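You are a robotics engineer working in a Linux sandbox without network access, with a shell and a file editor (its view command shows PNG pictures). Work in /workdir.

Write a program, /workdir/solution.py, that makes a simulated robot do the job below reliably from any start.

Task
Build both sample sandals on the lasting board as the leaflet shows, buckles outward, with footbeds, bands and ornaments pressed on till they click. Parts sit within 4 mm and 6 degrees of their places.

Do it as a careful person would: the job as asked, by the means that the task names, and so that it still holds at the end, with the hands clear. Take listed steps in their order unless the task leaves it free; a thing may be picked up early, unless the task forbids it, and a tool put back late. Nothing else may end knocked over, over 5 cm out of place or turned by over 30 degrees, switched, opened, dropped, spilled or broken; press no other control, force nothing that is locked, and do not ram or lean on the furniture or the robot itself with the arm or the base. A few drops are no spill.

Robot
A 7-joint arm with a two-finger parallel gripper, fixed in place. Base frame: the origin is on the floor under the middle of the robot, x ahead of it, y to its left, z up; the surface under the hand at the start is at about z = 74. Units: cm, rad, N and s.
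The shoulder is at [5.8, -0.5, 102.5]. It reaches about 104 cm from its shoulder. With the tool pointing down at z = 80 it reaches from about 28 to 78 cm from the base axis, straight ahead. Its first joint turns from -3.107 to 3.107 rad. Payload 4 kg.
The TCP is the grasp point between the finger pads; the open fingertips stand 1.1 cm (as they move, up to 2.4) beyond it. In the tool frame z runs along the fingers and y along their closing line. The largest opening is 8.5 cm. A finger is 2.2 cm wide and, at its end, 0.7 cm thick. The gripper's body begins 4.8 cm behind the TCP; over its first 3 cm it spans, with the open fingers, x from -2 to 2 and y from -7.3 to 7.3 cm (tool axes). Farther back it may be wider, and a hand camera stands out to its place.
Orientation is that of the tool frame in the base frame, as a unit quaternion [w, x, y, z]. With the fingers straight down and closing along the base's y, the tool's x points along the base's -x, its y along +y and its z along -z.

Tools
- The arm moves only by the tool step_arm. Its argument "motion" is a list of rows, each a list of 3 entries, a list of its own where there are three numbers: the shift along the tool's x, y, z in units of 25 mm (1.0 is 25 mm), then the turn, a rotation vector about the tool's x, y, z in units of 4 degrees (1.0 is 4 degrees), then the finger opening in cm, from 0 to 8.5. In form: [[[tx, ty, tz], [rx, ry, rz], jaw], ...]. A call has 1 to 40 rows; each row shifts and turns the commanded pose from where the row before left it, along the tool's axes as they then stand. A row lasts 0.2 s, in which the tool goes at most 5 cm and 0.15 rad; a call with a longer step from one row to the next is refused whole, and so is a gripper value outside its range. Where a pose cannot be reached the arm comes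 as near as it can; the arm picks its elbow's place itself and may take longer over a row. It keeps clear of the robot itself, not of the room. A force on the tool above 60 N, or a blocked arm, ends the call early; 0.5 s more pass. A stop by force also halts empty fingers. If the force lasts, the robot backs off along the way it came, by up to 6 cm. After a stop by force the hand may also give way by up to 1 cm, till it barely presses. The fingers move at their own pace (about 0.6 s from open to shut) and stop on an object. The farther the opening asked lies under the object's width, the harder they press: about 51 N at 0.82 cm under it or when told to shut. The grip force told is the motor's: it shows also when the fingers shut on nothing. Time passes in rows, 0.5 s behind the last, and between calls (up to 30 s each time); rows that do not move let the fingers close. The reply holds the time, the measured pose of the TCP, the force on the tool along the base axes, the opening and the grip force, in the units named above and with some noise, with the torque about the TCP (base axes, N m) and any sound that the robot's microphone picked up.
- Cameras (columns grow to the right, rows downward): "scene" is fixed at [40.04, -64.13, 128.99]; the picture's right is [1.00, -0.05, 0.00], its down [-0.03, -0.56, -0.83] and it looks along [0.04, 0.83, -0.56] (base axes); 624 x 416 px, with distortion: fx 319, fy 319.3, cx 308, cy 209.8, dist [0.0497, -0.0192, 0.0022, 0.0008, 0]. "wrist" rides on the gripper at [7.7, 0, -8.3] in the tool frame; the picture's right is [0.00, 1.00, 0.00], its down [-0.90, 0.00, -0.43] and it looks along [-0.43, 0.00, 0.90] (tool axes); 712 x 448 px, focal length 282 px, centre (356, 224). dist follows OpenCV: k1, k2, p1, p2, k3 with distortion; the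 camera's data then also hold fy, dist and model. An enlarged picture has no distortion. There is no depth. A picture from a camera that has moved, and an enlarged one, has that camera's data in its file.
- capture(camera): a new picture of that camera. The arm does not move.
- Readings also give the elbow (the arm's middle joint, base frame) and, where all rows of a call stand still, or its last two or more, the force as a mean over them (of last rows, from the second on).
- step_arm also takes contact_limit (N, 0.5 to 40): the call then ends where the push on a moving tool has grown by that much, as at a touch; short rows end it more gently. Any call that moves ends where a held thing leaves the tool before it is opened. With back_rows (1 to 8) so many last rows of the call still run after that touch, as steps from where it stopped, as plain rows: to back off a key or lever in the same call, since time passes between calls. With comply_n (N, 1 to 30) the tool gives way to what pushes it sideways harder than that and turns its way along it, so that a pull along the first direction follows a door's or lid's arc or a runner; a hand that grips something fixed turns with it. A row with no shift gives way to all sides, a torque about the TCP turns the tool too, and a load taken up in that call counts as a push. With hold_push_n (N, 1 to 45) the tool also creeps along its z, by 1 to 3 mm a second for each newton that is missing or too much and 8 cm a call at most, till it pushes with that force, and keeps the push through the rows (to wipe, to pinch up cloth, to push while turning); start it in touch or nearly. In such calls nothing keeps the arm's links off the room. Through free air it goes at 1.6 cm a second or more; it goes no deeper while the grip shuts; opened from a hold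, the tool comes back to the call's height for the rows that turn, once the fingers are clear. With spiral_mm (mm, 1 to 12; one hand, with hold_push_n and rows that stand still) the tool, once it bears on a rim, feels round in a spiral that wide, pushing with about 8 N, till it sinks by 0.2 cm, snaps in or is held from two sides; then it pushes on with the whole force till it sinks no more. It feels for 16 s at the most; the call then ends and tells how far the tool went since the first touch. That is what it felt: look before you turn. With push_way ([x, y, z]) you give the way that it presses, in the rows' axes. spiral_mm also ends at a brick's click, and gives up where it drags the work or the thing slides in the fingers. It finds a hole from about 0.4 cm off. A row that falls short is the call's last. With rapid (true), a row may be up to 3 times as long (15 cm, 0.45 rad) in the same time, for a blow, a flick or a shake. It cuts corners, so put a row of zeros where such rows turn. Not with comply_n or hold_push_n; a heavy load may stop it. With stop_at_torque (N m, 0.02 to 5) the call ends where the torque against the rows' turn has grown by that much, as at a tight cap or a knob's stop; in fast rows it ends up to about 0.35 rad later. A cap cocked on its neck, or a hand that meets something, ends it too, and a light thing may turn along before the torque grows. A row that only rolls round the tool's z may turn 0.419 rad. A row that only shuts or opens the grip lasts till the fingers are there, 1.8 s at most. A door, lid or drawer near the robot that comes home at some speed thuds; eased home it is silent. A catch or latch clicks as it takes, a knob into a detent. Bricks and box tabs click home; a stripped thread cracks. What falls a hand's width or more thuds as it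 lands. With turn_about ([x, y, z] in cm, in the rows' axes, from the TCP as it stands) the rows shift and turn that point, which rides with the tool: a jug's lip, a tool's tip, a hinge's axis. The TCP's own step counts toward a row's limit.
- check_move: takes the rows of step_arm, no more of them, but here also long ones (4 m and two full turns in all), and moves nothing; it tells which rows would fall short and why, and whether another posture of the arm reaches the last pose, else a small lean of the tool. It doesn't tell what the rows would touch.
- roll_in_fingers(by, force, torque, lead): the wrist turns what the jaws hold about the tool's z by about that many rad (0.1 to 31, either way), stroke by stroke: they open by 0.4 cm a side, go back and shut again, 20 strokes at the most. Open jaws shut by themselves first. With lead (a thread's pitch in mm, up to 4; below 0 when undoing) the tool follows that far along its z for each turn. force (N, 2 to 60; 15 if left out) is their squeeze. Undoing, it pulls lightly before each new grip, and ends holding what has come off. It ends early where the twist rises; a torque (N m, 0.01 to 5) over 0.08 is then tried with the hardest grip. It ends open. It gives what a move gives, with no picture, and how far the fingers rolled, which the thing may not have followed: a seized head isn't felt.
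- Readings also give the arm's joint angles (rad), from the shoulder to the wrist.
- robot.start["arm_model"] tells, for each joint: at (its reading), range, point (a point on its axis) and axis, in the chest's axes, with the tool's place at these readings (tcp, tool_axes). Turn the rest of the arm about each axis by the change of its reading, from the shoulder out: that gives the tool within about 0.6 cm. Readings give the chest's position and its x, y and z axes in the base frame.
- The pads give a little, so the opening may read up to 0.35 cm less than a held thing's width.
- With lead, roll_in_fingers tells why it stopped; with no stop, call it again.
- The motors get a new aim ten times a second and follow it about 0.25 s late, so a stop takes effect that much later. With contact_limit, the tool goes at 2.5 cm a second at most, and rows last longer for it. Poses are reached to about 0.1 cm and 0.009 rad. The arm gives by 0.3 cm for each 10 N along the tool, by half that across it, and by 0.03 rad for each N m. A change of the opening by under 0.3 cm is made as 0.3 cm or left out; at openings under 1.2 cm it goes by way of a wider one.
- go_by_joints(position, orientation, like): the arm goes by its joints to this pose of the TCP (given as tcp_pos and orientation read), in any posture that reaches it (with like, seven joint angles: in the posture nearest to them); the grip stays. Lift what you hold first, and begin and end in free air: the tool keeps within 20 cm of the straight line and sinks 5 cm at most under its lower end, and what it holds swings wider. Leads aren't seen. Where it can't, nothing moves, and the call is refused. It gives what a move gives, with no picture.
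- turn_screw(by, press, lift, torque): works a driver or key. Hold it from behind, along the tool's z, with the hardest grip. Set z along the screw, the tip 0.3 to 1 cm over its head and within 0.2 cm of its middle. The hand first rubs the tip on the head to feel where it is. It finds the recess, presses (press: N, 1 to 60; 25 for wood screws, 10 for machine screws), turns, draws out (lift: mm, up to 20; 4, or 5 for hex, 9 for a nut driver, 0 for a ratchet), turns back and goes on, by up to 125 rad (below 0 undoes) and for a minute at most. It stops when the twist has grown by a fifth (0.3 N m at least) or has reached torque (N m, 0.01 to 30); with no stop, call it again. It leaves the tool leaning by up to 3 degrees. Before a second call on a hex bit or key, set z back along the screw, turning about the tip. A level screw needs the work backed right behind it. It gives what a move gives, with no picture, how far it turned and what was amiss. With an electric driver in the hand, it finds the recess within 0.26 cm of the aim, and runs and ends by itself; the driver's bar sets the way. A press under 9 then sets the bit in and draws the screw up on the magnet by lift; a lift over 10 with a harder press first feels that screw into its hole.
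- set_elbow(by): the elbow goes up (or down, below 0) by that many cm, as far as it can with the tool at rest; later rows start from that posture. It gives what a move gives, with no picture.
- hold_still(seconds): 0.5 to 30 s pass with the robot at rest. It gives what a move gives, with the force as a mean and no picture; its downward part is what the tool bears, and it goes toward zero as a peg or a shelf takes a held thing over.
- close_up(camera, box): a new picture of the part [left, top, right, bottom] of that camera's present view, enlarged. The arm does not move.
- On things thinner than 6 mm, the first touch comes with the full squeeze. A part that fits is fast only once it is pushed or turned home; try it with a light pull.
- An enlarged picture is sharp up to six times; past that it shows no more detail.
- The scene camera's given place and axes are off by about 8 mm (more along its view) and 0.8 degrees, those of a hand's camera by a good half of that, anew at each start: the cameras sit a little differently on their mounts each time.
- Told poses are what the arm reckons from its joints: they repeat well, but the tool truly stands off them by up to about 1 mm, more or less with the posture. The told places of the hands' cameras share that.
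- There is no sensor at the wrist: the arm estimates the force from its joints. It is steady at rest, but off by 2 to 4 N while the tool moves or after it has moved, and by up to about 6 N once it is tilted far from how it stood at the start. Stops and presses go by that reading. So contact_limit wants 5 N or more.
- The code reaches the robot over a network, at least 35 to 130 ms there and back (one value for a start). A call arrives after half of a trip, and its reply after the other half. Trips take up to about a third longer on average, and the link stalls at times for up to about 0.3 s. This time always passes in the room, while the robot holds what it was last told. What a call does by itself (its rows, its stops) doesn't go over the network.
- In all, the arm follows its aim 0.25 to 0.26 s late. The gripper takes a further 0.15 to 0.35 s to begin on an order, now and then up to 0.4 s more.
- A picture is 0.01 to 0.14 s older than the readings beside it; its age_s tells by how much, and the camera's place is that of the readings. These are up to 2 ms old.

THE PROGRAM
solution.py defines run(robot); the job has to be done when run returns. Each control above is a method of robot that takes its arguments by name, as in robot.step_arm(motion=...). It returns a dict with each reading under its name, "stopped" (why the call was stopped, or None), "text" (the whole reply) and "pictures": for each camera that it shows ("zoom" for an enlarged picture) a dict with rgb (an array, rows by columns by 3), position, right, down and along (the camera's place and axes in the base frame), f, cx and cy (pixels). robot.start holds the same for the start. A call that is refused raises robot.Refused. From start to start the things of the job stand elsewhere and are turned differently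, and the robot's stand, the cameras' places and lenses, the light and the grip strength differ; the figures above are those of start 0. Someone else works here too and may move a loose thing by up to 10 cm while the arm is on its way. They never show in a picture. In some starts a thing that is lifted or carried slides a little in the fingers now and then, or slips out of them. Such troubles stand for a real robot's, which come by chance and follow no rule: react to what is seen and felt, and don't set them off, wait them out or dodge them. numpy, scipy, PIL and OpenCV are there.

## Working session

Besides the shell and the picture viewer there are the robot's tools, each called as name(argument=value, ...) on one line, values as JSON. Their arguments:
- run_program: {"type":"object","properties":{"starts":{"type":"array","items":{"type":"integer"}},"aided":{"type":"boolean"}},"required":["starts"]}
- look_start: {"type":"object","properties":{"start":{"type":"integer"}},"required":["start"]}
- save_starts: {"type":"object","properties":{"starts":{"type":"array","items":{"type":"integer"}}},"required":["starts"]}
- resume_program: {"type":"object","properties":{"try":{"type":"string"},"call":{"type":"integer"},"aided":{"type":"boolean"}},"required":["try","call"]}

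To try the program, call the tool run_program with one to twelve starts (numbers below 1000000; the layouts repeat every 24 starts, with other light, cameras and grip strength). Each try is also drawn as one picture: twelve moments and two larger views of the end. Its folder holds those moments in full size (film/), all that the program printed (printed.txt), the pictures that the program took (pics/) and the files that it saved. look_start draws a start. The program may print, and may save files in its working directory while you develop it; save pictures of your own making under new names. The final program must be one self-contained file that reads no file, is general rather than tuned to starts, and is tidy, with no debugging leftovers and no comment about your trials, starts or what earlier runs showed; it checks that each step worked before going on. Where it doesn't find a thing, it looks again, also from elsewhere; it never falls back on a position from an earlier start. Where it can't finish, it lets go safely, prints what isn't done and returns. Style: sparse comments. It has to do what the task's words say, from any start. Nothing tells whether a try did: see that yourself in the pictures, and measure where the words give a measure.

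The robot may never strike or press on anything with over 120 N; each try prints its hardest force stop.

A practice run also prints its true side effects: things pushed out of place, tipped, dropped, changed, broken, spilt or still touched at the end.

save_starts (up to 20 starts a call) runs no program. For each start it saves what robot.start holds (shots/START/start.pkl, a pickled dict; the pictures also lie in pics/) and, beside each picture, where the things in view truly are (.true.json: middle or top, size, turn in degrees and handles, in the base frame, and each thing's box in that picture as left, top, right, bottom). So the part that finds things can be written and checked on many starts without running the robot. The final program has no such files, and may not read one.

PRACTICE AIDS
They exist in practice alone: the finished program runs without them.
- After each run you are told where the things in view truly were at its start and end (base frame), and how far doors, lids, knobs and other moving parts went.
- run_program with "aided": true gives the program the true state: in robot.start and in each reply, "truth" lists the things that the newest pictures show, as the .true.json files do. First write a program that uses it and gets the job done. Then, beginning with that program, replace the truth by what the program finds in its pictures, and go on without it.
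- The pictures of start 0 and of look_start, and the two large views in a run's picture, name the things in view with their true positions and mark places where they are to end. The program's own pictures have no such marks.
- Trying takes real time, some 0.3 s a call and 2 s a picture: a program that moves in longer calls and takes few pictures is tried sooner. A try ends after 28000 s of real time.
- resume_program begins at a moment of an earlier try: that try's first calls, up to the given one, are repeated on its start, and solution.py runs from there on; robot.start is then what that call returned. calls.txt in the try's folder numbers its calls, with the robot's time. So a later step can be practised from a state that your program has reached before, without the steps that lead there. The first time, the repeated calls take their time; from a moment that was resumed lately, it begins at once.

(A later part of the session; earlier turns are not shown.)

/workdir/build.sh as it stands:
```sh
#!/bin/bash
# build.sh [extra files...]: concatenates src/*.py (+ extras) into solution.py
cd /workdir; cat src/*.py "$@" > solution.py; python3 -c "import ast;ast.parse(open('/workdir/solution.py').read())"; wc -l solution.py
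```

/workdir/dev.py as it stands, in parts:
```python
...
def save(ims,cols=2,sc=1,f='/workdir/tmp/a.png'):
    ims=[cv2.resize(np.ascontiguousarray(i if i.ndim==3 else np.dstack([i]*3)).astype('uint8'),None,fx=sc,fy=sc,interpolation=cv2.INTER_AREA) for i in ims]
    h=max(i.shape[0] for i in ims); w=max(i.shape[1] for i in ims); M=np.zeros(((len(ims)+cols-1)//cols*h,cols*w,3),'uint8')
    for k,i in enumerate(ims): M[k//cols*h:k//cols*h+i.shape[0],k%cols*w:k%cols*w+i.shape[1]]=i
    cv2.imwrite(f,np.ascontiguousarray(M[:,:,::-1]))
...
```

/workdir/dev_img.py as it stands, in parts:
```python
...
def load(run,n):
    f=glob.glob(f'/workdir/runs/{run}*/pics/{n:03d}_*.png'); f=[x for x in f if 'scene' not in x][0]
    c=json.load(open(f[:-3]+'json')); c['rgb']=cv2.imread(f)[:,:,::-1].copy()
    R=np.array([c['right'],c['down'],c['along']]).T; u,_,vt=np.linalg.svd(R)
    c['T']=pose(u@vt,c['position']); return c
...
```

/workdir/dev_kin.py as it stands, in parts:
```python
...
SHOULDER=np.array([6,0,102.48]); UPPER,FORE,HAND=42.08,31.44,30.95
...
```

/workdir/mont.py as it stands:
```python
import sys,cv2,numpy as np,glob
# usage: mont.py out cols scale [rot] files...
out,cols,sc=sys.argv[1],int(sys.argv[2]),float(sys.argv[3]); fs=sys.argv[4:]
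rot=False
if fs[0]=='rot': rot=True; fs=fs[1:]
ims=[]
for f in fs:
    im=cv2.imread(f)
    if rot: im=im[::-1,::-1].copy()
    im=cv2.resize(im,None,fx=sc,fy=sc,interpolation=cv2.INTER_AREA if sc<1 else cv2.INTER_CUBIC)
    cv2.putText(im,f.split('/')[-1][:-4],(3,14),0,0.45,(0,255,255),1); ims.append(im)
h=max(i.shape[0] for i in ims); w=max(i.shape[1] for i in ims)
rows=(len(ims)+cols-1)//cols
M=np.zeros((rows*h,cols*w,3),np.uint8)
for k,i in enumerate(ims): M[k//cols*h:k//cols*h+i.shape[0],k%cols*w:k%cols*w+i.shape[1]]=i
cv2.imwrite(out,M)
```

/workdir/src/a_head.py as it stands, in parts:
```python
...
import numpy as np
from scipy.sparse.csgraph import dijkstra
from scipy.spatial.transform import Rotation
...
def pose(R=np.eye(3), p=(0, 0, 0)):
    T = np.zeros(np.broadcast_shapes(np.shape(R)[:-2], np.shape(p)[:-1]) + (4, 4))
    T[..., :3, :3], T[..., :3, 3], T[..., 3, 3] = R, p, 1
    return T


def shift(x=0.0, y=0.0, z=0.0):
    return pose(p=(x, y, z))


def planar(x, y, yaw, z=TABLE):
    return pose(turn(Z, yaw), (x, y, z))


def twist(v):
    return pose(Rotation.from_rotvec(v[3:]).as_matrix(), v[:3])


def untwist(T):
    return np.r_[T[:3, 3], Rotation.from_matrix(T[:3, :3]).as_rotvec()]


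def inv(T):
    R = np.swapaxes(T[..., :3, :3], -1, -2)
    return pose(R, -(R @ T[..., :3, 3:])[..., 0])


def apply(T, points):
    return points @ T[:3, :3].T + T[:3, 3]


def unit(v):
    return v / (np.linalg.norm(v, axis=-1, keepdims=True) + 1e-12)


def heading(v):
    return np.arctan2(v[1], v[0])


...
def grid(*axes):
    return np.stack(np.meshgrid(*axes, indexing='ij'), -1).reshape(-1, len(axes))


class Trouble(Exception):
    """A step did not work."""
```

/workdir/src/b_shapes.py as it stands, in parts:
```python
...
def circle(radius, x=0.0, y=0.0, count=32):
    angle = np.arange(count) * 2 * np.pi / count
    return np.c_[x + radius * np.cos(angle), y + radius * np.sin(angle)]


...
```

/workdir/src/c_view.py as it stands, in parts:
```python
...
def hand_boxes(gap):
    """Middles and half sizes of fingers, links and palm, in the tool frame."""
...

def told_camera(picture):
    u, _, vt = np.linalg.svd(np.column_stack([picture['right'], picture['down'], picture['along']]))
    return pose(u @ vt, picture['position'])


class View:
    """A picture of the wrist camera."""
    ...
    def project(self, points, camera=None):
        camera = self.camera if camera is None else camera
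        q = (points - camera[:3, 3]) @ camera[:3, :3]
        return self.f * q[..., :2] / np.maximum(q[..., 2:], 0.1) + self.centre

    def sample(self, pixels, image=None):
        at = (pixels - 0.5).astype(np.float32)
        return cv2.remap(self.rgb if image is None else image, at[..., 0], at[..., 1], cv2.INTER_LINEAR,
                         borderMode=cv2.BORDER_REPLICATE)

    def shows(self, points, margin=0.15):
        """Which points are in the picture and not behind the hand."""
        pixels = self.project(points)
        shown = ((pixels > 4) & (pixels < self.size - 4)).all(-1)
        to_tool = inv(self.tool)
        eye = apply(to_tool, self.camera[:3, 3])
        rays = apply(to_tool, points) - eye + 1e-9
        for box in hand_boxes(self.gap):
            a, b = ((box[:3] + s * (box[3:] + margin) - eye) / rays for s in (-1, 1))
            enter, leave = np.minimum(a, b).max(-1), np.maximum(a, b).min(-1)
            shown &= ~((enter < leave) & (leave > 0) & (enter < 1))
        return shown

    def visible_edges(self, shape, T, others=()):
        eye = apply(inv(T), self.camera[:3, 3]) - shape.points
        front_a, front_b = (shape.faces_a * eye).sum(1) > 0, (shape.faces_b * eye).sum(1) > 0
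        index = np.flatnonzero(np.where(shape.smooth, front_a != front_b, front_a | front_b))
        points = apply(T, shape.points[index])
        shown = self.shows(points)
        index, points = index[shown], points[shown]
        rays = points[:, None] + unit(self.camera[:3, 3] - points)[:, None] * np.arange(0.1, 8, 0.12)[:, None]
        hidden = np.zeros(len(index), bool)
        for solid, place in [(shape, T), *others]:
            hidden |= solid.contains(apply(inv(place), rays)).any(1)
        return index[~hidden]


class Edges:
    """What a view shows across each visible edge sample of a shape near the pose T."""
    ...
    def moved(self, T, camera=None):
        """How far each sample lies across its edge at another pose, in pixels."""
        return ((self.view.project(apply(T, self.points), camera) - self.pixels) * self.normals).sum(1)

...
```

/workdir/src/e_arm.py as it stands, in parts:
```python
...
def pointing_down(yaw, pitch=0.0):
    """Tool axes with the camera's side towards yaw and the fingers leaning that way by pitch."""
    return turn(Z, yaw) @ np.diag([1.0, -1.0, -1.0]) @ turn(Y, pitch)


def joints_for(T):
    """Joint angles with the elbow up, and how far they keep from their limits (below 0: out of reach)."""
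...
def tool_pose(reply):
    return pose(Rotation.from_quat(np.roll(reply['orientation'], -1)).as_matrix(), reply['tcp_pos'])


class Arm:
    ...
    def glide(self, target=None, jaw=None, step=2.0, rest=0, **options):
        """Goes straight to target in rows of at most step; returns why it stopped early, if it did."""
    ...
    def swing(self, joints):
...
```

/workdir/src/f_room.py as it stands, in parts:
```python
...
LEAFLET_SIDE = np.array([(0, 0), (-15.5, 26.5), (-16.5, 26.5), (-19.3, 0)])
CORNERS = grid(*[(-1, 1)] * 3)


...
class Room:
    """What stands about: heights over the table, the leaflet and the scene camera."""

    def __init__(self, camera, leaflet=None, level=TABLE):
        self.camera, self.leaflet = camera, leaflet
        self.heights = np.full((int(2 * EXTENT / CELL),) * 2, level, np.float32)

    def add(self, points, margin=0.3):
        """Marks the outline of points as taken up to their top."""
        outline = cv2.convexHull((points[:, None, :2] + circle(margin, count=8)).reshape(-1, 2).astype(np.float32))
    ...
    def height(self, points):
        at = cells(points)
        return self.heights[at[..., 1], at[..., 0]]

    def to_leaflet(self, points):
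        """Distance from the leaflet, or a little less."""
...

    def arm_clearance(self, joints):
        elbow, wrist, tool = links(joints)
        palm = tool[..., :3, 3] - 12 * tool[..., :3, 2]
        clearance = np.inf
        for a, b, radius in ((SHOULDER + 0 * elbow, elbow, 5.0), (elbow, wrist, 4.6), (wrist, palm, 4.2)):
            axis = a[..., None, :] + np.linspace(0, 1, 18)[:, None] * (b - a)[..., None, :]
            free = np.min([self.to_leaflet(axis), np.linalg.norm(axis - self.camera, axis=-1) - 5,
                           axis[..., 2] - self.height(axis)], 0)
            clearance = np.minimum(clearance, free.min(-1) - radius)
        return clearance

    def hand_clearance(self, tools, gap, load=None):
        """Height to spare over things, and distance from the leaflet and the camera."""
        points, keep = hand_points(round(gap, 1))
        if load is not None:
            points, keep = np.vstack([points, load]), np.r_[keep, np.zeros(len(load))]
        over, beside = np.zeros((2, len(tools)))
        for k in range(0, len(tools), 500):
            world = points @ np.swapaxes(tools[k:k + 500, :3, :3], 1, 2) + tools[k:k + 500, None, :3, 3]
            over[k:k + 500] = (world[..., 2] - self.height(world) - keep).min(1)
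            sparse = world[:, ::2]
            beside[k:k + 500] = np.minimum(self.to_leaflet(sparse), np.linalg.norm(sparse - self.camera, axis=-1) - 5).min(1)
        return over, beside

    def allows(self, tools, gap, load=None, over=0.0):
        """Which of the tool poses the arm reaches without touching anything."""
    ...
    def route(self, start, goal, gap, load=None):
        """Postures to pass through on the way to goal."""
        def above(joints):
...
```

```bash
cd /workdir && python3 - <<'E'
s=open('src/f_room.py').read()
s=s.replace('''            free = np.min([self.to_leaflet(axis), np.linalg.norm(axis - self.camera, axis=-1) - 5,
                           axis[..., 2] - self.height(axis)], 0)
            clearance = np.minimum(clearance, free.min(-1) - radius)
        return clearance
''','''            clearance = np.minimum(clearance, self.to_tall_things(axis).min(-1) - radius)
        return np.minimum(clearance, (axis[..., 2] - self.height(axis)).min(-1) - 8)
''')
s=s.replace('''            sparse = world[:, ::2]
            beside[k:k + 500] = np.minimum(self.to_leaflet(sparse), np.linalg.norm(sparse - self.camera, axis=-1) - 5).min(1)
''','''            beside[k:k + 500] = self.to_tall_things(world).min(1)
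''')
s=s.replace('''    def arm_clearance(self, joints):''','''    def to_tall_things(self, points):
        return np.minimum(self.to_leaflet(points), np.linalg.norm(points - self.camera, axis=-1) - 5)

    def arm_clearance(self, joints):''')
open('src/f_room.py','w').write(s)
s=open('src/c_view.py').read()
old=s[s.index("    def shows(self"):s.index("    def visible_edges")]
new='''    def shows(self, points):
        """Which points are in the picture and not behind the hand."""
        pixels = self.project(points)
        to_tool = inv(self.tool)
        return (((pixels > 4) & (pixels < self.size - 4)).all(-1)
                & ~behind_hand(apply(to_tool, self.camera[:3, 3]), apply(to_tool, points), self.gap))

'''
s=s.replace(old,new)
s=s.replace('''def told_camera(picture):''','''def behind_hand(eye, points, gap):
    rays = points - eye + 1e-9
    hidden = np.zeros(points.shape[:-1], bool)
    for box in hand_boxes(gap):
        a, b = ((box[:3] + s * (box[3:] + 0.15) - eye) / rays for s in (-1, 1))
        enter, leave = np.minimum(a, b).max(-1), np.maximum(a, b).min(-1)
        hidden |= (enter < leave) & (leave > 0) & (enter < 1)
    return hidden


def told_camera(picture):''')
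open('src/c_view.py','w').write(s)
E
cat > src/g_eyes.py <<'E'


# ---------------------------------------------------------------- taking pictures

class Eyes:
    """The wrist camera: where to look from, and how it really sits on the hand."""

    def __init__(self, arm):
        self.arm, self.correction = arm, np.eye(4)
        self.lens = arm.robot.start['pictures']['wrist']
        self.size = np.array(self.lens['rgb'].shape[1::-1])
        self.mounts = [inv(arm.tool) @ told_camera(self.lens)]

    def mount(self):
        first = self.mounts[0]
        return first @ twist(np.median([untwist(inv(first) @ m) for m in self.mounts], 0))

    def pixels(self, points):
        """Where points, given in the tool frame, appear in the whole picture."""
        q = apply(inv(self.mount() @ self.correction), points)
        return self.lens['f'] * q[..., :2] / np.maximum(q[..., 2:], 0.1) + [self.lens['cx'], self.lens['cy']]

    def look(self, points=None):
        """A picture from here, enlarged on the points if there are any."""
        robot, zoom = self.arm.robot, 1
        if points is not None:
            pixels = np.clip(self.pixels(apply(inv(self.arm.tool), points)), 0, self.size)
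            low, high = pixels.min(0), pixels.max(0)
            zoom = min(5, *(self.size / (high - low + 1)))
        if zoom < 1.1:
            picture = robot.capture(camera='wrist')['pictures']['wrist']
        else:
            half = self.size / zoom / 2
            middle = np.clip((low + high) / 2, half, self.size - half)
            box = np.round(np.r_[middle - half, middle + half]).astype(int)
            picture = robot.close_up(camera='wrist', box=box.tolist())['pictures']['zoom']
        self.mounts.append(inv(self.arm.tool) @ told_camera(picture))
        return View(picture, told_camera(picture) @ inv(self.mount()), self.correction, self.arm.gap)

    def viewpoint(self, room, points, distance, yaw=None, avoid=()):
        """A tool pose that shows the points from about that distance and, as far as may be, from above."""
        middle, mount = (points.min(0) + points.max(0)) / 2, self.mount()
        yaws, pitch, row, far = grid(np.radians(range(0, 360, 15)), np.radians(range(-30, 51, 10)),
                                     (-0.45, -0.25, 0.0), (1, 1.25, 1.6)).T
        R = pointing_down(yaws, pitch)
        rays = (R @ mount[:3, :3] @ unit(np.c_[0 * row, row, 1 + 0 * row])[..., None])[..., 0]
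        eyes = middle - distance * far[:, None] * rays
        tools = pose(R, eyes - R @ mount[:3, 3])
        joints, slack = joints_for(tools)
        keep = (slack > 0) & (rays[:, 2] < -0.6)
        tools, joints, rays, eyes, yaws, far = (a[keep] for a in (tools, joints, rays, eyes, yaws, far))
        local = (points - tools[:, None, :3, 3]) @ tools[:, :3, :3]
        pixels = self.pixels(local)
        hidden = behind_hand(mount[:3, 3], local, self.arm.gap) | ((pixels < 10) | (pixels > self.size - 10)).any(-1)
        for share in (0.1, 0.2, 0.35, 0.5, 0.7):
            hidden |= room.to_leaflet(points + share * (eyes[:, None] - points)) <= 0
        cost = (10 * hidden.mean(1) + 4 * (1 + rays[:, 2]) + 1.5 * (far - 1)
                + 0.15 * np.abs(joints - self.arm.joints).max(1))
        if yaw is not None:
            cost += 1 - np.cos(yaws - yaw)
        for view in avoid:
            cost += 3 * np.exp(-np.linalg.norm(eyes - view.camera[:3, 3], axis=1) / 6)
        for some in np.array_split(np.argsort(cost), len(cost) // 100 + 1):
            good = some[room.allows(tools[some], self.arm.gap, over=2.0)]
            if len(good):
                return tools[good[0]]
        raise Trouble('there is no place to look from')

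    def calibrate(self, views, shape, places):
        """Finds the camera's correction from views of one level thing; returns that thing's pose."""
        seen = [Edges(view, shape, place, 0.15) for view, place in zip(views, places)]
        found = [e.found(np.zeros(len(e.index)), 1.5) for e in seen]
        guess = planar(*places[0][:2, 3], heading(places[0][:, 0]))
        spread = np.array([0.5] * 3 + [0.01] * 3 + [9, 9, 0.05, 0.001, 0.001, 9])

        def misses(v):
            parts = [(e.moved(guess @ twist(v[6:]), e.view.told @ twist(v[:6])) - target) * np.sqrt(weight) / e.scale
                     for e, (target, weight) in zip(seen, found)]
            return np.concatenate(parts + [0.05 * v / spread])

        v = least_squares(misses, np.zeros(12), loss='soft_l1', f_scale=0.05).x
        self.correction = twist(v[:6])
        for view in views:
            view.camera = view.told @ self.correction
        return guess @ twist(v[6:])
E
sed -i 's/^from scipy.sparse.csgraph import dijkstra/from scipy.optimize import least_squares\nfrom scipy.sparse.csgraph import dijkstra/' src/a_head.py
cat > tmp/x1.py <<'E'


import pickle
def go(arm, room, T, load=None):
    for q in room.route(arm.joints, joints_for(T)[0], arm.gap, load):
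        if arm.swing(q): raise Trouble(arm.stopped)
def run(robot):
    arm = Arm(robot); eyes = Eyes(arm)
    room = Room(np.array(robot.start['pictures']['scene']['position']), level=101.0)
    arm.glide(shift(z=max(3, 110 - arm.tool[2, 3])) @ arm.tool)
    az = heading(arm.tool[:3, 3] - SHOULDER)
    views = []
    for d in (0, 0.6, -0.6):
        pts = apply(planar(*SHOULDER[:2], az + d), np.c_[grid(np.linspace(40, 75, 4), np.linspace(-25, 25, 4)), np.zeros(16)])
        go(arm, room, eyes.viewpoint(room, pts, 48, yaw=az + d))
        views.append(eyes.look())
    print(np.round([v.camera[:3, 3] for v in views]).tolist())
    for v in views: v.rgb = v.rgb.astype(np.uint8)
    pickle.dump([v.__dict__ for v in views], open('views.pkl', 'wb'))
E
./build.sh tmp/x1.py
```

```text
746 solution.py
```

run_program(starts=[3,5,19,22])

```text
start 3: the program ran to its end; ended at 12 s after 7 calls; force stops 0; side effects: none; picture: runs/011_start3/film.png
truly, at the start (base frame, cm): left outsole middle [9.2, -60.5, 75.1], turned 2.0 degrees; left midsole middle [59.2, -60.8, 74.5], turned -16.0 degrees; right outsole middle [44.8, -59.2, 75.1], turned -1.0 degrees; right midsole middle [-0.5, -57.5, 74.5], turned -2.0 degrees; left footbed middle [-12.6, -67.2, 74.5], turned 16.0 degrees; toe band middle [12.3, -44.7, 76.0], turned -24.0 degrees; flower ornament middle [54.5, -32.8, 74.5], turned 2.0 degrees; buckle band middle [56.6, -42.5, 75.0], turned -51.0 degrees; instep band middle [-17.2, -43.3, 75.1], turned -145.0 degrees; concho ornament middle [18.8, -39.7, 74.5], turned 167.0 degrees; right footbed middle [74.2, -56.0, 74.5], turned 179.0 degrees; toe band middle [67.5, -37.4, 75.0], turned -104.0 degrees; flower ornament middle [2.0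, -40.5, 74.5], turned 119.0 degrees; buckle band middle [-4.7, -41.4, 75.0], turned 1.0 degrees; instep band middle [76.3, -34.7, 75.1], turned -83.0 degrees; concho ornament middle [48.6, -39.5, 74.5], turned -33.0 degrees
truly, at the end (base frame, cm): left outsole middle [9.2, -60.5, 75.1], turned 2.0 degrees; left midsole middle [59.2, -60.8, 74.5], turned -16.0 degrees; right outsole middle [44.8, -59.2, 75.1], turned -1.0 degrees; right midsole middle [-0.5, -57.5, 74.5], turned -2.0 degrees; left footbed middle [-12.6, -67.2, 74.5], turned 16.0 degrees; toe band middle [12.3, -44.7, 76.0], turned -24.0 degrees; flower ornament middle [54.5, -32.8, 74.5], turned 2.0 degrees; buckle band middle [56.6, -42.5, 75.0], turned -51.0 degrees; instep band middle [-17.2, -43.3, 75.1], turned -145.0 degrees; concho ornament middle [18.8, -39.7, 74.5], turned 167.0 degrees; right footbed middle [74.2, -56.0, 74.5], turned 179.0 degrees; toe band middle [67.5, -37.4, 75.0], turned -104.0 degrees; flower ornament middle [2.0, -40.5, 74.5], turned 119.0 degrees; buckle band middle [-4.7, -41.4, 75.0], turned 1.0 degrees; instep band middle [76.3, -34.7, 75.1], turned -83.0 degrees; concho ornament middle [48.6, -39.5, 74.5], turned -33.0 degrees
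[[13.0, -42.0, 120.0], [39.0, -38.0, 121.0], [-21.0, -52.0, 122.0]]

start 5: the program ran to its end; ended at 16 s after 7 calls; force stops 0; side effects: none; picture: runs/011_start5/film.png
truly, at the start (base frame, cm): left outsole middle [64.8, -4.5, 75.1], turned 82.0 degrees; left midsole middle [63.5, 41.5, 74.5], turned 90.0 degrees; right outsole middle [66.0, 31.8, 75.1], turned 89.0 degrees; right midsole middle [62.9, -16.1, 74.5], turned -90.0 degrees; left footbed middle [65.7, -30.1, 74.5], turned 95.0 degrees; toe band middle [46.3, -13.3, 75.0], turned 104.0 degrees; flower ornament middle [48.1, -1.9, 74.5], turned 136.0 degrees; buckle band middle [54.7, 53.4, 75.0], turned -21.0 degrees; instep band middle [47.5, -30.4, 75.1], turned -108.0 degrees; concho ornament middle [48.0, -20.5, 74.5], turned -28.0 degrees; right footbed middle [71.2, 56.0, 74.5], turned -120.0 degrees; toe band middle [46.6, 39.7, 75.0], turned -118.0 degrees; flower ornament middle [45.2, 7.1, 74.5], turned -138.0 degrees; buckle band middle [34.8, -14.2, 75.0], turned -153.0 degrees; instep band middle [28.0, 51.2, 75.1], turned -64.0 degrees; concho ornament middle [45.7, 30.6, 74.5], turned -9.0 degrees
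truly, at the end (base frame, cm): left outsole middle [64.8, -4.5, 75.1], turned 82.0 degrees; left midsole middle [63.5, 41.5, 74.5], turned 90.0 degrees; right outsole middle [66.0, 31.8, 75.1], turned 89.0 degrees; right midsole middle [62.9, -16.1, 74.5], turned -90.0 degrees; left footbed middle [65.7, -30.1, 74.5], turned 95.0 degrees; toe band middle [46.3, -13.3, 75.0], turned 104.0 degrees; flower ornament middle [48.1, -1.9, 74.5], turned 136.0 degrees; buckle band middle [54.7, 53.4, 75.0], turned -21.0 degrees; instep band middle [47.5, -30.4, 75.1], turned -108.0 degrees; concho ornament middle [48.0, -20.5, 74.5], turned -28.0 degrees; right footbed middle [71.2, 56.0, 74.5], turned -120.0 degrees; toe band middle [46.6, 39.7, 75.0], turned -118.0 degrees; flower ornament middle [45.2, 7.1, 74.5], turned -138.0 degrees; buckle band middle [34.8, -14.2, 75.0], turned -153.0 degrees; instep band middle [28.0, 51.2, 75.1], turned -64.0 degrees; concho ornament middle [45.7, 30.6, 74.5], turned -9.0 degrees
[[59.0, -26.0, 122.0], [64.0, 9.0, 122.0], [36.0, -51.0, 122.0]]

start 19: the program crashed; ended at 9 s after 4 calls; force stops 0; side effects: none; picture: runs/011_start19/film.png
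truly, at the start (base frame, cm): left outsole middle [64.9, 5.7, 75.1], turned 97.0 degrees; left midsole middle [63.9, 51.6, 74.5], turned 90.0 degrees; right outsole middle [65.3, 40.4, 75.1], turned 83.0 degrees; right midsole middle [62.5, -5.5, 74.5], turned 89.0 degrees; left footbed middle [64.0, -15.0, 74.5], turned 89.0 degrees; toe band middle [47.8, 3.5, 76.0], turned 102.0 degrees; flower ornament middle [45.6, 30.5, 74.5], turned -170.0 degrees; buckle band middle [43.8, 54.4, 75.0], turned 103.0 degrees; instep band middle [50.1, -24.9, 75.1], turned 144.0 degrees; concho ornament middle [45.2, 13.6, 74.5], turned 31.0 degrees; right footbed middle [60.1, 68.2, 74.5], turned 35.0 degrees; toe band middle [47.2, 39.6, 75.0], turned -109.0 degrees; buckle band middle [48.8, -6.0, 75.0], turned 93.0 degrees; instep band middle [35.4, 65.4, 75.1], turned -132.0 degrees; concho ornament middle [31.4, 51.6, 74.5], turned 60.0 degrees; leaflet middle [31.6, 23.0, 87.3], turned 90.0 degrees
truly, at the end (base frame, cm): left outsole middle [64.9, 5.7, 75.1], turned 97.0 degrees; left midsole middle [63.9, 51.6, 74.5], turned 90.0 degrees; right outsole middle [65.3, 40.4, 75.1], turned 83.0 degrees; right midsole middle [62.5, -5.5, 74.5], turned 89.0 degrees; left footbed middle [64.0, -15.0, 74.5], turned 89.0 degrees; toe band middle [47.8, 3.5, 76.0], turned 102.0 degrees; flower ornament middle [45.6, 30.5, 74.5], turned -170.0 degrees; buckle band middle [43.8, 54.4, 75.0], turned 103.0 degrees; instep band middle [50.1, -24.9, 75.1], turned 144.0 degrees; concho ornament middle [45.2, 13.6, 74.5], turned 31.0 degrees; right footbed middle [60.1, 68.2, 74.5], turned 35.0 degrees; toe band middle [47.2, 39.6, 75.0], turned -109.0 degrees; buckle band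 middle [48.8, -6.0, 75.0], turned 93.0 degrees; instep band middle [35.4, 65.4, 75.1], turned -132.0 degrees; concho ornament middle [31.4, 51.6, 74.5], turned 60.0 degrees; leaflet middle [31.6, 23.0, 87.3], turned 90.0 degrees
Traceback (most recent call last):
  File "solution.py", line 742, in run
    go(arm, room, eyes.viewpoint(room, pts, 48, yaw=az + d))
    ~~^^^^^^^^^^^^^^^^^^^^^^^^^^^^^^^^^^^^^^^^^^^^^^^^^^^^^^
  File "solution.py", line 733, in go
    if arm.swing(q): raise Trouble(arm.stopped)
       ~~~~~~~~~^^^
  File "solution.py", line 486, in swing
    raise Trouble(f'the arm refused a move: {refusal}') from None
<run_path>.Trouble: the arm refused a move: it found no way there; nothing moved

start 22: the program crashed; ended at 8 s after 4 calls; force stops 0; side effects: none; picture: runs/011_start22/film.png
truly, at the start (base frame, cm): left outsole middle [71.0, 14.6, 75.1], turned 94.0 degrees; left midsole middle [74.6, 60.9, 74.5], turned 83.0 degrees; right outsole middle [68.5, 49.9, 75.1], turned 87.0 degrees; right midsole middle [66.9, 4.3, 74.5], turned 87.0 degrees; left footbed middle [73.2, -13.2, 74.5], turned 24.0 degrees; toe band middle [48.9, 6.8, 75.0], turned -119.0 degrees; flower ornament middle [51.3, 15.6, 74.5], turned -14.0 degrees; buckle band middle [51.5, 65.1, 75.0], turned -74.0 degrees; instep band middle [53.9, -15.1, 75.1], turned 146.0 degrees; concho ornament middle [51.4, 22.1, 74.5], turned 92.0 degrees; right footbed middle [61.6, 74.8, 74.5], turned 92.0 degrees; toe band middle [34.5, 66.8, 75.0], turned 39.0 degrees; flower ornament middle [50.3, 26.6, 74.5], turned 70.0 degrees; buckle band middle [53.7, -6.5, 75.0], turned 12.0 degrees; instep band middle [52.2, 48.8, 75.1], turned 105.0 degrees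; concho ornament middle [50.4, 57.3, 74.5], turned 17.0 degrees
truly, at the end (base frame, cm): left outsole middle [71.0, 14.6, 75.1], turned 94.0 degrees; left midsole middle [74.6, 60.9, 74.5], turned 83.0 degrees; right outsole middle [68.5, 49.9, 75.1], turned 87.0 degrees; right midsole middle [66.9, 4.3, 74.5], turned 87.0 degrees; left footbed middle [73.2, -13.2, 74.5], turned 24.0 degrees; toe band middle [48.9, 6.8, 75.0], turned -119.0 degrees; flower ornament middle [51.3, 15.6, 74.5], turned -14.0 degrees; buckle band middle [51.5, 65.1, 75.0], turned -74.0 degrees; instep band middle [53.9, -15.1, 75.1], turned 146.0 degrees; concho ornament middle [51.4, 22.1, 74.5], turned 92.0 degrees; right footbed middle [61.6, 74.8, 74.5], turned 92.0 degrees; toe band middle [34.5, 66.8, 75.0], turned 39.0 degrees; flower ornament middle [50.3, 26.6, 74.5], turned 70.0 degrees; buckle band middle [53.7, -6.5, 75.0], turned 12.0 degrees; instep band middle [52.2, 48.8, 75.1], turned 105.0 degrees; concho ornament middle [50.4, 57.3, 74.5], turned 17.0 degrees
Traceback (most recent call last):
  File "solution.py", line 742, in run
    go(arm, room, eyes.viewpoint(room, pts, 48, yaw=az + d))
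    ~~^^^^^^^^^^^^^^^^^^^^^^^^^^^^^^^^^^^^^^^^^^^^^^^^^^^^^^
  File "solution.py", line 733, in go
    if arm.swing(q): raise Trouble(arm.stopped)
       ~~~~~~~~~^^^
  File "solution.py", line 486, in swing
    raise Trouble(f'the arm refused a move: {refusal}') from None
<run_path>.Trouble: the arm refused a move: it found no way there; nothing moved
```

```bash
cd /workdir && cat runs/011_start19/calls.txt; ls runs/011_start19 runs/011_start19/pics; cat > tmp/fake.py <<'E'
class Fake:
    class Refused(Exception): pass
    def __init__(s,n): s.start=pickle.load(open(f'/workdir/shots/{n}/start.pkl','rb'))
E
python3 - <<'E'
exec(open('/workdir/dev.py').read()); exec(open('tmp/fake.py').read())
for n in (19,22,5):
    robot=Fake(n); arm=Arm(robot); eyes=Eyes(arm)
    room = Room(np.array(robot.start['pictures']['scene']['position']), level=101.0)
    az = heading(arm.tool[:3, 3] - SHOULDER)
    for d in (0, 0.6, -0.6):
        pts = apply(planar(*SHOULDER[:2], az + d), np.c_[grid(np.linspace(40, 75, 4), np.linspace(-25, 25, 4)), np.zeros(16)])
        T=eyes.viewpoint(room, pts, 48, yaw=az + d); q=joints_for(T)[0]
        print(n,T[:3,3],q,room.route(arm.joints,q,8.5)); arm.joints=q
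E
```

```text
1 1.8 s step_arm
2 8.8 s go_by_joints
3 8.9 s capture
runs/011_start19:
calls.txt
film
film.png
pics
printed.txt
solution.py

runs/011_start19/pics:
000_scene.json
000_scene.png
000_wrist.json
000_wrist.png
004_wrist.json
004_wrist.png
19 [ 24.276  42.332 111.126] [ 1.198  0.106  0.     1.596  0.058  1.095 -0.168] [array([1.137, 0.282, 0.   , 1.339, 0.001, 1.521, 2.004]), array([ 1.198,  0.106,  0.   ,  1.596,  0.058,  1.095, -0.168])]
19 [ -2.44   52.    112.552] [ 1.72   0.388  0.     1.131 -0.02   1.448  0.113] [array([ 1.72 ,  0.388,  0.   ,  1.131, -0.02 ,  1.448,  0.113])]
19 [ 51.125  27.153 112.552] [ 0.544  0.387  0.     1.133  0.004  1.447 -0.02 ] [array([ 1.132,  0.113,  0.   ,  1.132, -0.008,  1.448,  0.046]), array([ 0.544, -0.163,  0.   ,  1.133,  0.004,  1.447, -0.02 ]), array([ 0.544,  0.387,  0.   ,  1.133,  0.004,  1.447, -0.02 ])]
22 [ 24.135  49.449 112.584] [ 1.209  0.388  0.     1.131 -0.017  1.449  0.1  ] [array([ 1.209,  0.388,  0.   ,  1.131, -0.017,  1.449,  0.1  ])]
22 [ -7.308  50.941 112.584] [ 1.826  0.387  0.     1.133 -0.001  1.448  0.007] [array([ 1.826,  0.387,  0.   ,  1.133, -0.001,  1.448,  0.007])]
22 [ 48.368  31.304 112.584] [ 0.649  0.389  0.     1.13   0.022  1.45  -0.126] [array([ 1.237,  0.388,  0.   ,  1.131,  0.01 ,  1.449, -0.06 ]), array([ 0.649,  0.389,  0.   ,  1.13 ,  0.022,  1.45 , -0.126])]
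5 [ 53.621 -22.311 112.529] [-0.428  0.386 -0.     1.136  0.017  1.446 -0.096] [array([-0.045,  0.21 ,  0.648,  1.433, -0.311,  1.302, -2.428]), array([-0.428,  0.386, -0.   ,  1.136,  0.017,  1.446, -0.096])]
5 [ 45.632   4.246 108.522] [ 0.01  -0.131  0.     1.988 -0.178  0.783  0.346] [array([ 0.01 , -0.131,  0.   ,  1.988, -0.178,  0.783,  0.346])]
5 [ 32.377 -45.485 112.529] [-1.045  0.385 -0.     1.137  0.     1.445 -0.002] [array([-1.045,  0.385, -0.   ,  1.137,  0.   ,  1.445, -0.002])]
```

View /workdir/runs/011_start19/film.png

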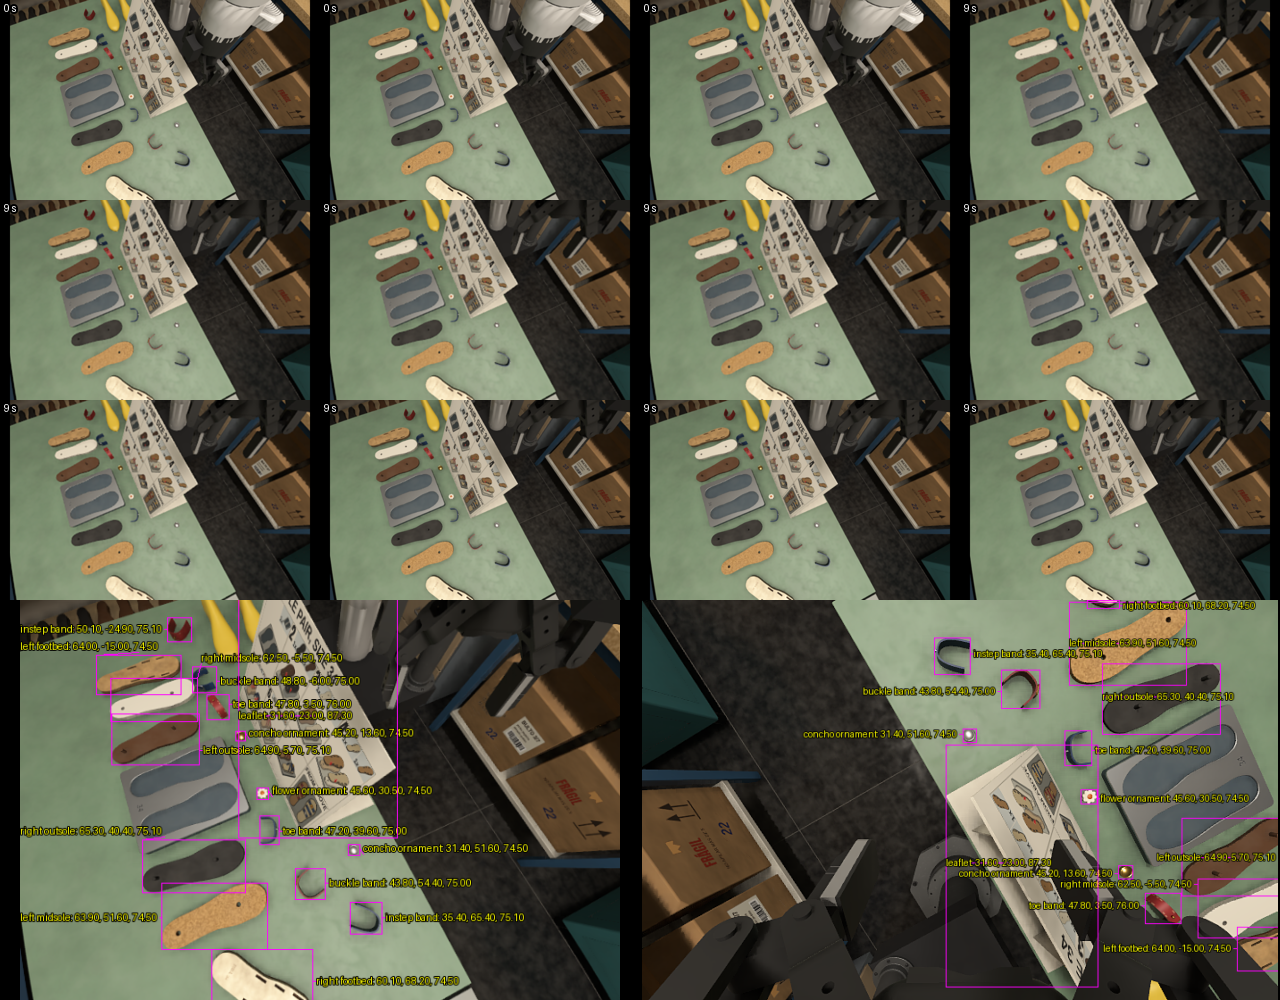

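```bash
cd /workdir && python3 - <<'E'
exec(open('/workdir/dev.py').read())
ims=[]
for n in (0,5,9,18,22,13):
    p=pickle.load(open(f'shots/{n}/start.pkl','rb'))['pictures']['scene']; im=np.ascontiguousarray((255*(p['rgb']/255.)**.6).astype('uint8'))
    C=told_camera(p)
    def pr(P):
        q=apply(inv(C),np.array(P,float)); 
        u=cv2.projectPoints(q,np.zeros(3),np.zeros(3),np.array([[p['f'],0,p['cx']],[0,p['fy'],p['cy']],[0,0,1]]),p['dist'])[0][:,0]
        return u[(q[:,2]>1)&(np.abs(q[:,:2]).max(1)<1.2*q[:,2])]
    for (x,y),c in [((6,0),(255,0,0)),((-10,10),(0,255,0)),((0,20),(0,255,255)),((-10,20),(255,255,0))]:
        for u in pr([[x,y,z] for z in range(70,170,4)]): cv2.circle(im,tuple(u.astype(int)),1,c,-1)
    ims.append(im)
save(ims,2,1)
E
```

```text
(no output)
```

View /workdir/tmp/a.png

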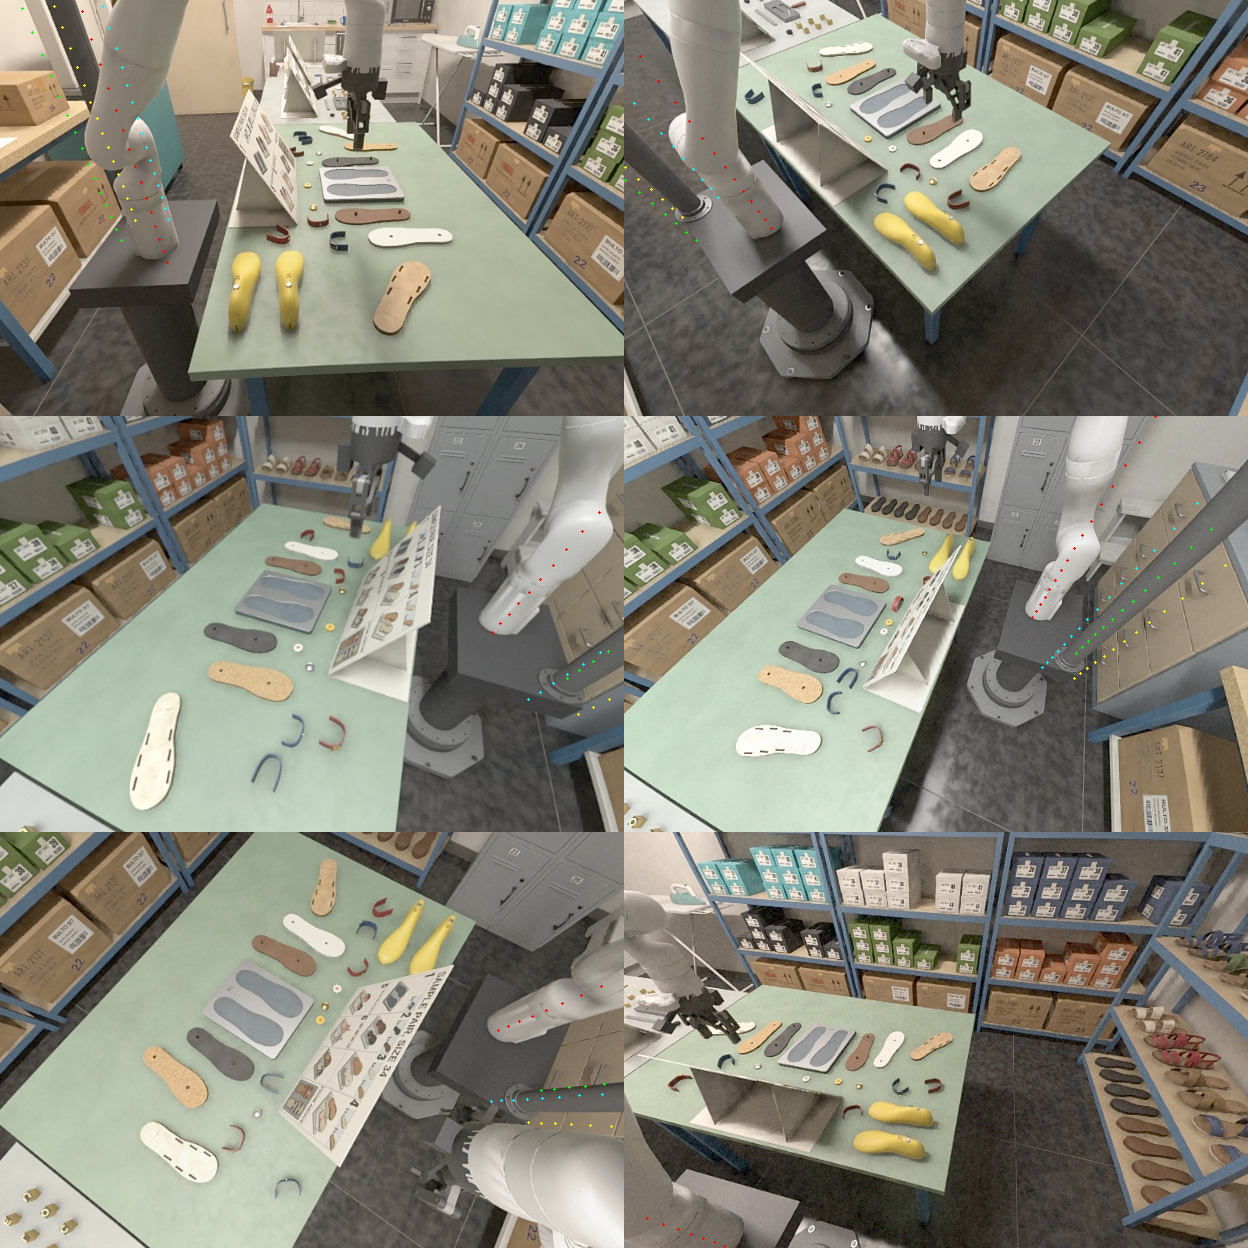

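```bash
cd /workdir
python3 - <<'E'
s=open('src/f_room.py').read()
s=s.replace('''        return np.minimum(self.to_leaflet(points), np.linalg.norm(points - self.camera, axis=-1) - 5)
''','''        return np.min([self.to_leaflet(points), np.linalg.norm(points - self.camera, axis=-1) - 4,
                       np.linalg.norm(points[..., :2] - MAST, axis=-1) - 4], 0)
''')
s=s.replace("CORNERS = grid(*[(-1, 1)] * 3)\n","MAST = np.array([-5.0, 16.0])\n")
s=s.replace("heights over the table, the leaflet and the scene camera","heights over the table, the leaflet, the scene camera and the robot's mast")
open('src/f_room.py','w').write(s)
E
python3 mont.py tmp/a.png 4 0.5 shots/{0,2,4,5,6,7,8,9,10,11,12,14,15,16,17,18,20,21,23}/pics/000_wrist.png runs/011_start{3,5}/pics/00[4-8]_wrist.png
```

```text
(no output)
```

View /workdir/tmp/a.png

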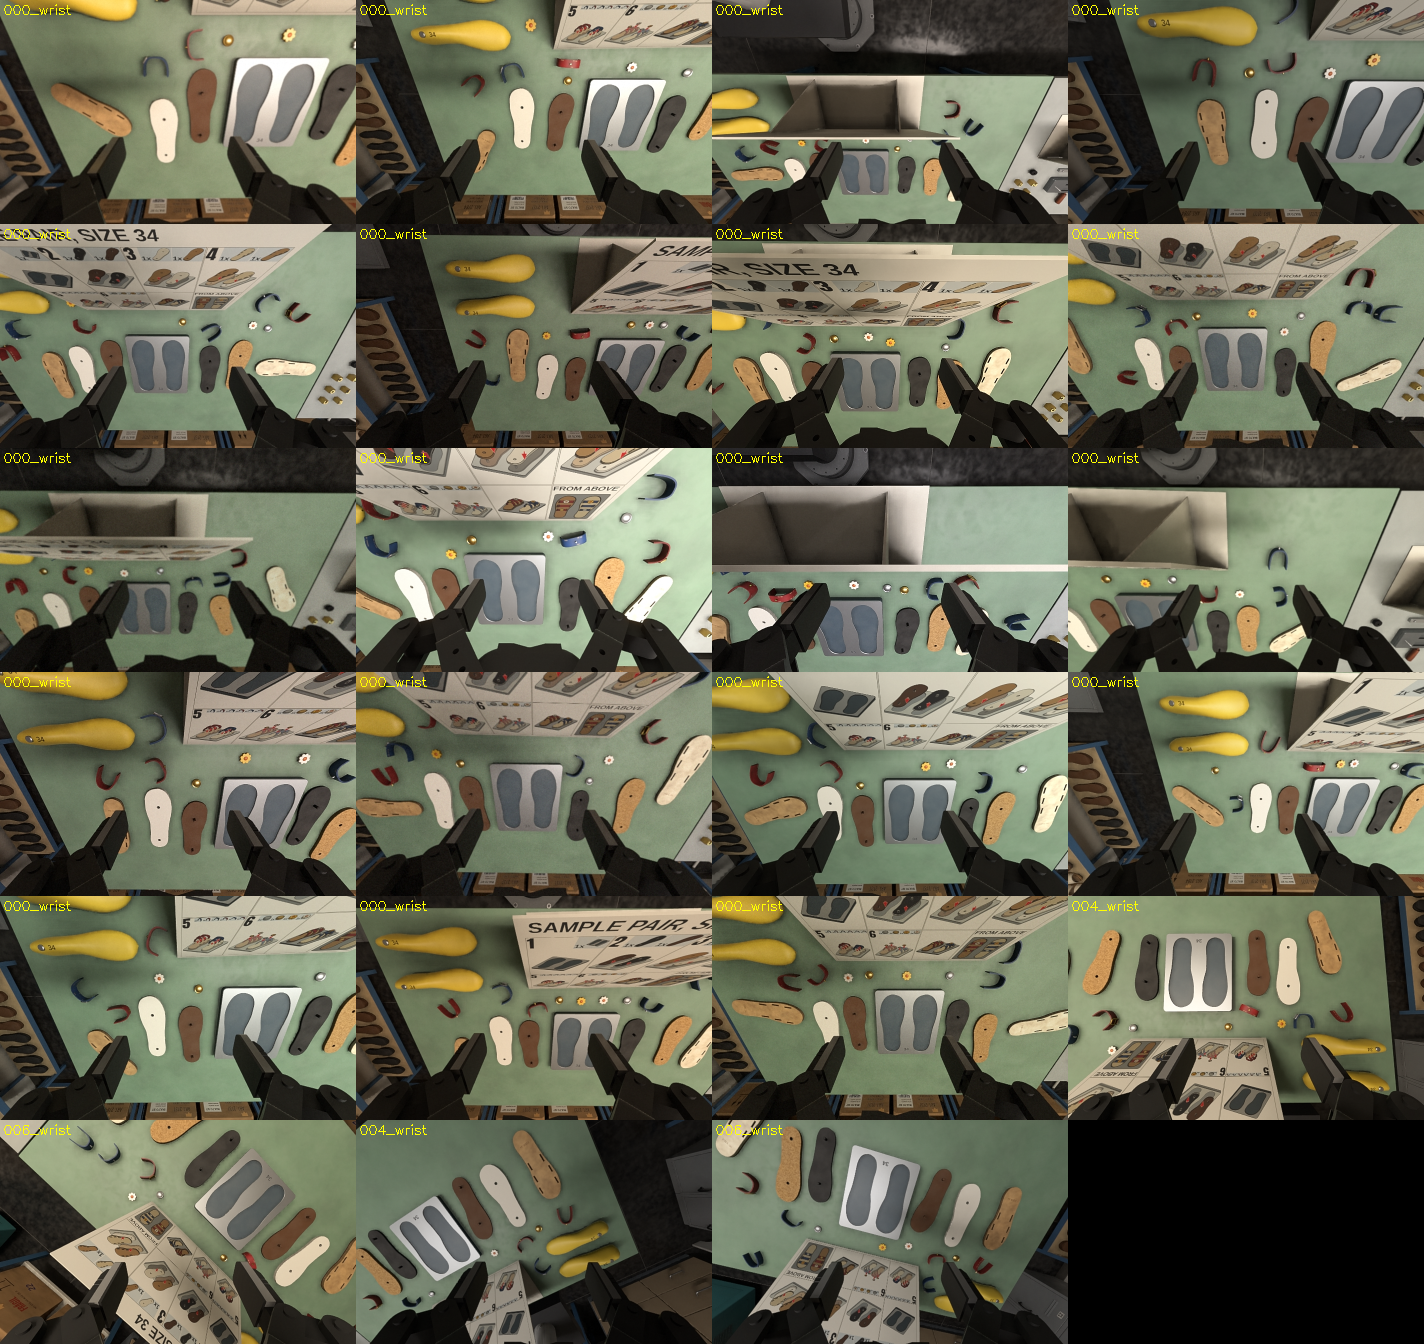

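```bash
cd /workdir && cat > src/h_find.py <<'E'


# ---------------------------------------------------------------- finding things

class Chart:
    """A view redrawn on a level plane, with its colours taken relative to the table's."""

    def __init__(self, view, room, middle, half, scale, z=TABLE + 1.0):
        self.view, self.scale, self.z, self.origin = view, scale, z, np.asarray(middle[:2]) - half
        count = 4 * int(half * scale / 2)
        self.points = self.places(grid(np.arange(count), np.arange(count))[:, ::-1]).reshape(count, count, 3)
        coarse = self.points[2::4, 2::4]
        seen = view.shows(coarse) & (np.linalg.norm(coarse - view.camera[:3, 3], axis=-1) < 2 * (view.camera[2, 3] - z))
        if room.leaflet is not None:
            seen &= cv2.erode(view.sample(view.project(coarse), 1 - view.silhouette(LEAFLET, room.leaflet)), None) > 0
        self.seen = cv2.resize(cv2.erode(seen.astype(np.uint8), None), (count, count)) > 0
        self.colours = view.sample(view.project(self.points), view.tints())

    def places(self, pixels):
        return np.c_[self.origin + (pixels + 0.5) / self.scale, np.full(len(pixels), self.z)]

    def pixels(self, points):
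        """Where points appear on the chart, as seen from the camera."""
        eye = self.view.camera[:3, 3]
        flat = eye + (points - eye) * (self.z - eye[2]) / (points[..., 2:] - eye[2])
        return (flat[..., :2] - self.origin) * self.scale - 0.5
E
python3 - <<'E'
exec(open('/workdir/dev.py').read())
def tints(rgb):
    L=np.log(rgb+6); light=L.mean(2); green=L[...,1]-(L[...,0]+L[...,2])/2; blue=L[...,2]-L[...,0]
    return np.dstack([light,green,blue])
import collections
S=collections.defaultdict(list); ims=[]
for n in range(24):
    d=pickle.load(open(f'shots/{n}/start.pkl','rb')); v=View(d['pictures']['wrist'],tool_pose(d),np.eye(4),8.5)
    t=tints(v.rgb); m=(t[...,1]>0.1)&(np.abs(t[...,2])<0.4)&(t[...,0]>3.7)
    tab=np.median(t[m],0); m=(np.abs(t[...,1]-tab[1])<0.05)&(np.abs(t[...,2]-tab[2])<0.1)&(t[...,0]>3.7)
    w=cv2.GaussianBlur(m.astype('float32'),(0,0),30)+1e-3; loc=(cv2.GaussianBlur((t*m[...,None]).astype('float32'),(0,0),30)+1e-3*tab)/w[...,None]
    r=t-loc; print(n,tab,r[m].std(0))
    if n%3==0: ims+= [np.clip(128+r*[80,400,200],0,255)]
    for th in json.load(open(f'shots/{n}/pics/000_wrist.true.json'))['things']:
        P=np.array(th['centre']); P[2]=75
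        if not v.shows(P[None])[0] or 'band' in th['name'] or 'leaf' in th['name']: continue
        u=v.project(P).astype(int); k=3
        S[th['name']].append(np.median(r[u[1]-k:u[1]+k+1,u[0]-k:u[0]+k+1].reshape(-1,3),0))
for k,a in S.items(): a=np.array(a); print(k,len(a),np.percentile(a,[10,50,90],axis=0).T.round(2).tolist())
save(ims,2,1)
E
```

```text
0 [ 4.902  0.158 -0.185] [0.118 0.008 0.012]
1 [ 5.05   0.135 -0.084] [0.162 0.009 0.013]
2 [ 4.887  0.172 -0.129] [0.11  0.008 0.011]
3 [ 4.843  0.179 -0.181] [0.1   0.007 0.01 ]
4 [ 5.006  0.149 -0.094] [0.16  0.009 0.014]
5 [ 4.671  0.164 -0.056] [0.102 0.008 0.009]
6 [ 4.916  0.153 -0.072] [0.106 0.009 0.011]
7 [ 4.623  0.151 -0.14 ] [0.12  0.01  0.014]
8 [ 4.908  0.166 -0.145] [0.114 0.009 0.012]
9 [ 4.858  0.162 -0.1  ] [0.105 0.01  0.013]
10 [ 4.774  0.17  -0.103] [0.125 0.011 0.015]
11 [ 5.177  0.141 -0.065] [0.136 0.008 0.011]
12 [ 5.1    0.126 -0.009] [0.118 0.009 0.01 ]
13 [4.8   0.174 0.088] [0.108 0.008 0.009]
14 [ 5.032  0.162 -0.11 ] [0.148 0.01  0.012]
15 [ 4.73   0.151 -0.106] [0.119 0.009 0.013]
16 [ 4.79   0.15  -0.104] [0.096 0.011 0.013]
17 [ 4.782  0.181 -0.047] [0.104 0.008 0.011]
18 [ 4.942  0.168 -0.081] [0.133 0.008 0.012]
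19 [ 4.957  0.147 -0.11 ] [0.156 0.01  0.014]
20 [ 4.863  0.189 -0.076] [0.126 0.009 0.011]
21 [ 4.759  0.175 -0.192] [0.124 0.008 0.013]
22 [ 5.076  0.139 -0.052] [0.18  0.01  0.014]
23 [ 4.78   0.189 -0.149] [0.095 0.01  0.013]
left outsole 10 [[-0.43, -0.42, -0.38], [-0.19, -0.19, -0.17], [-0.56, -0.54, -0.52]]
right outsole 22 [[-0.69, -0.67, -0.63], [-0.16, -0.15, -0.14], [-0.06, -0.05, -0.04]]
right midsole 15 [[0.57, 0.61, 0.65], [-0.15, -0.15, -0.14], [-0.07, -0.06, -0.01]]
left footbed 9 [[0.11, 0.14, 0.17], [-0.11, -0.1, -0.09], [-0.58, -0.57, -0.55]]
concho ornament 42 [[-0.4, 0.05, 0.37], [-0.14, -0.04, 0.08], [-0.85, -0.1, 0.04]]
flower ornament 43 [[0.04, 0.15, 0.54], [-0.16, -0.11, 0.13], [-1.02, -0.32, -0.05]]
left midsole 16 [[0.02, 0.06, 0.09], [-0.08, -0.07, -0.06], [-0.63, -0.62, -0.6]]
right footbed 10 [[0.39, 0.44, 0.46], [-0.12, -0.11, -0.1], [-0.18, -0.16, -0.1]]
```

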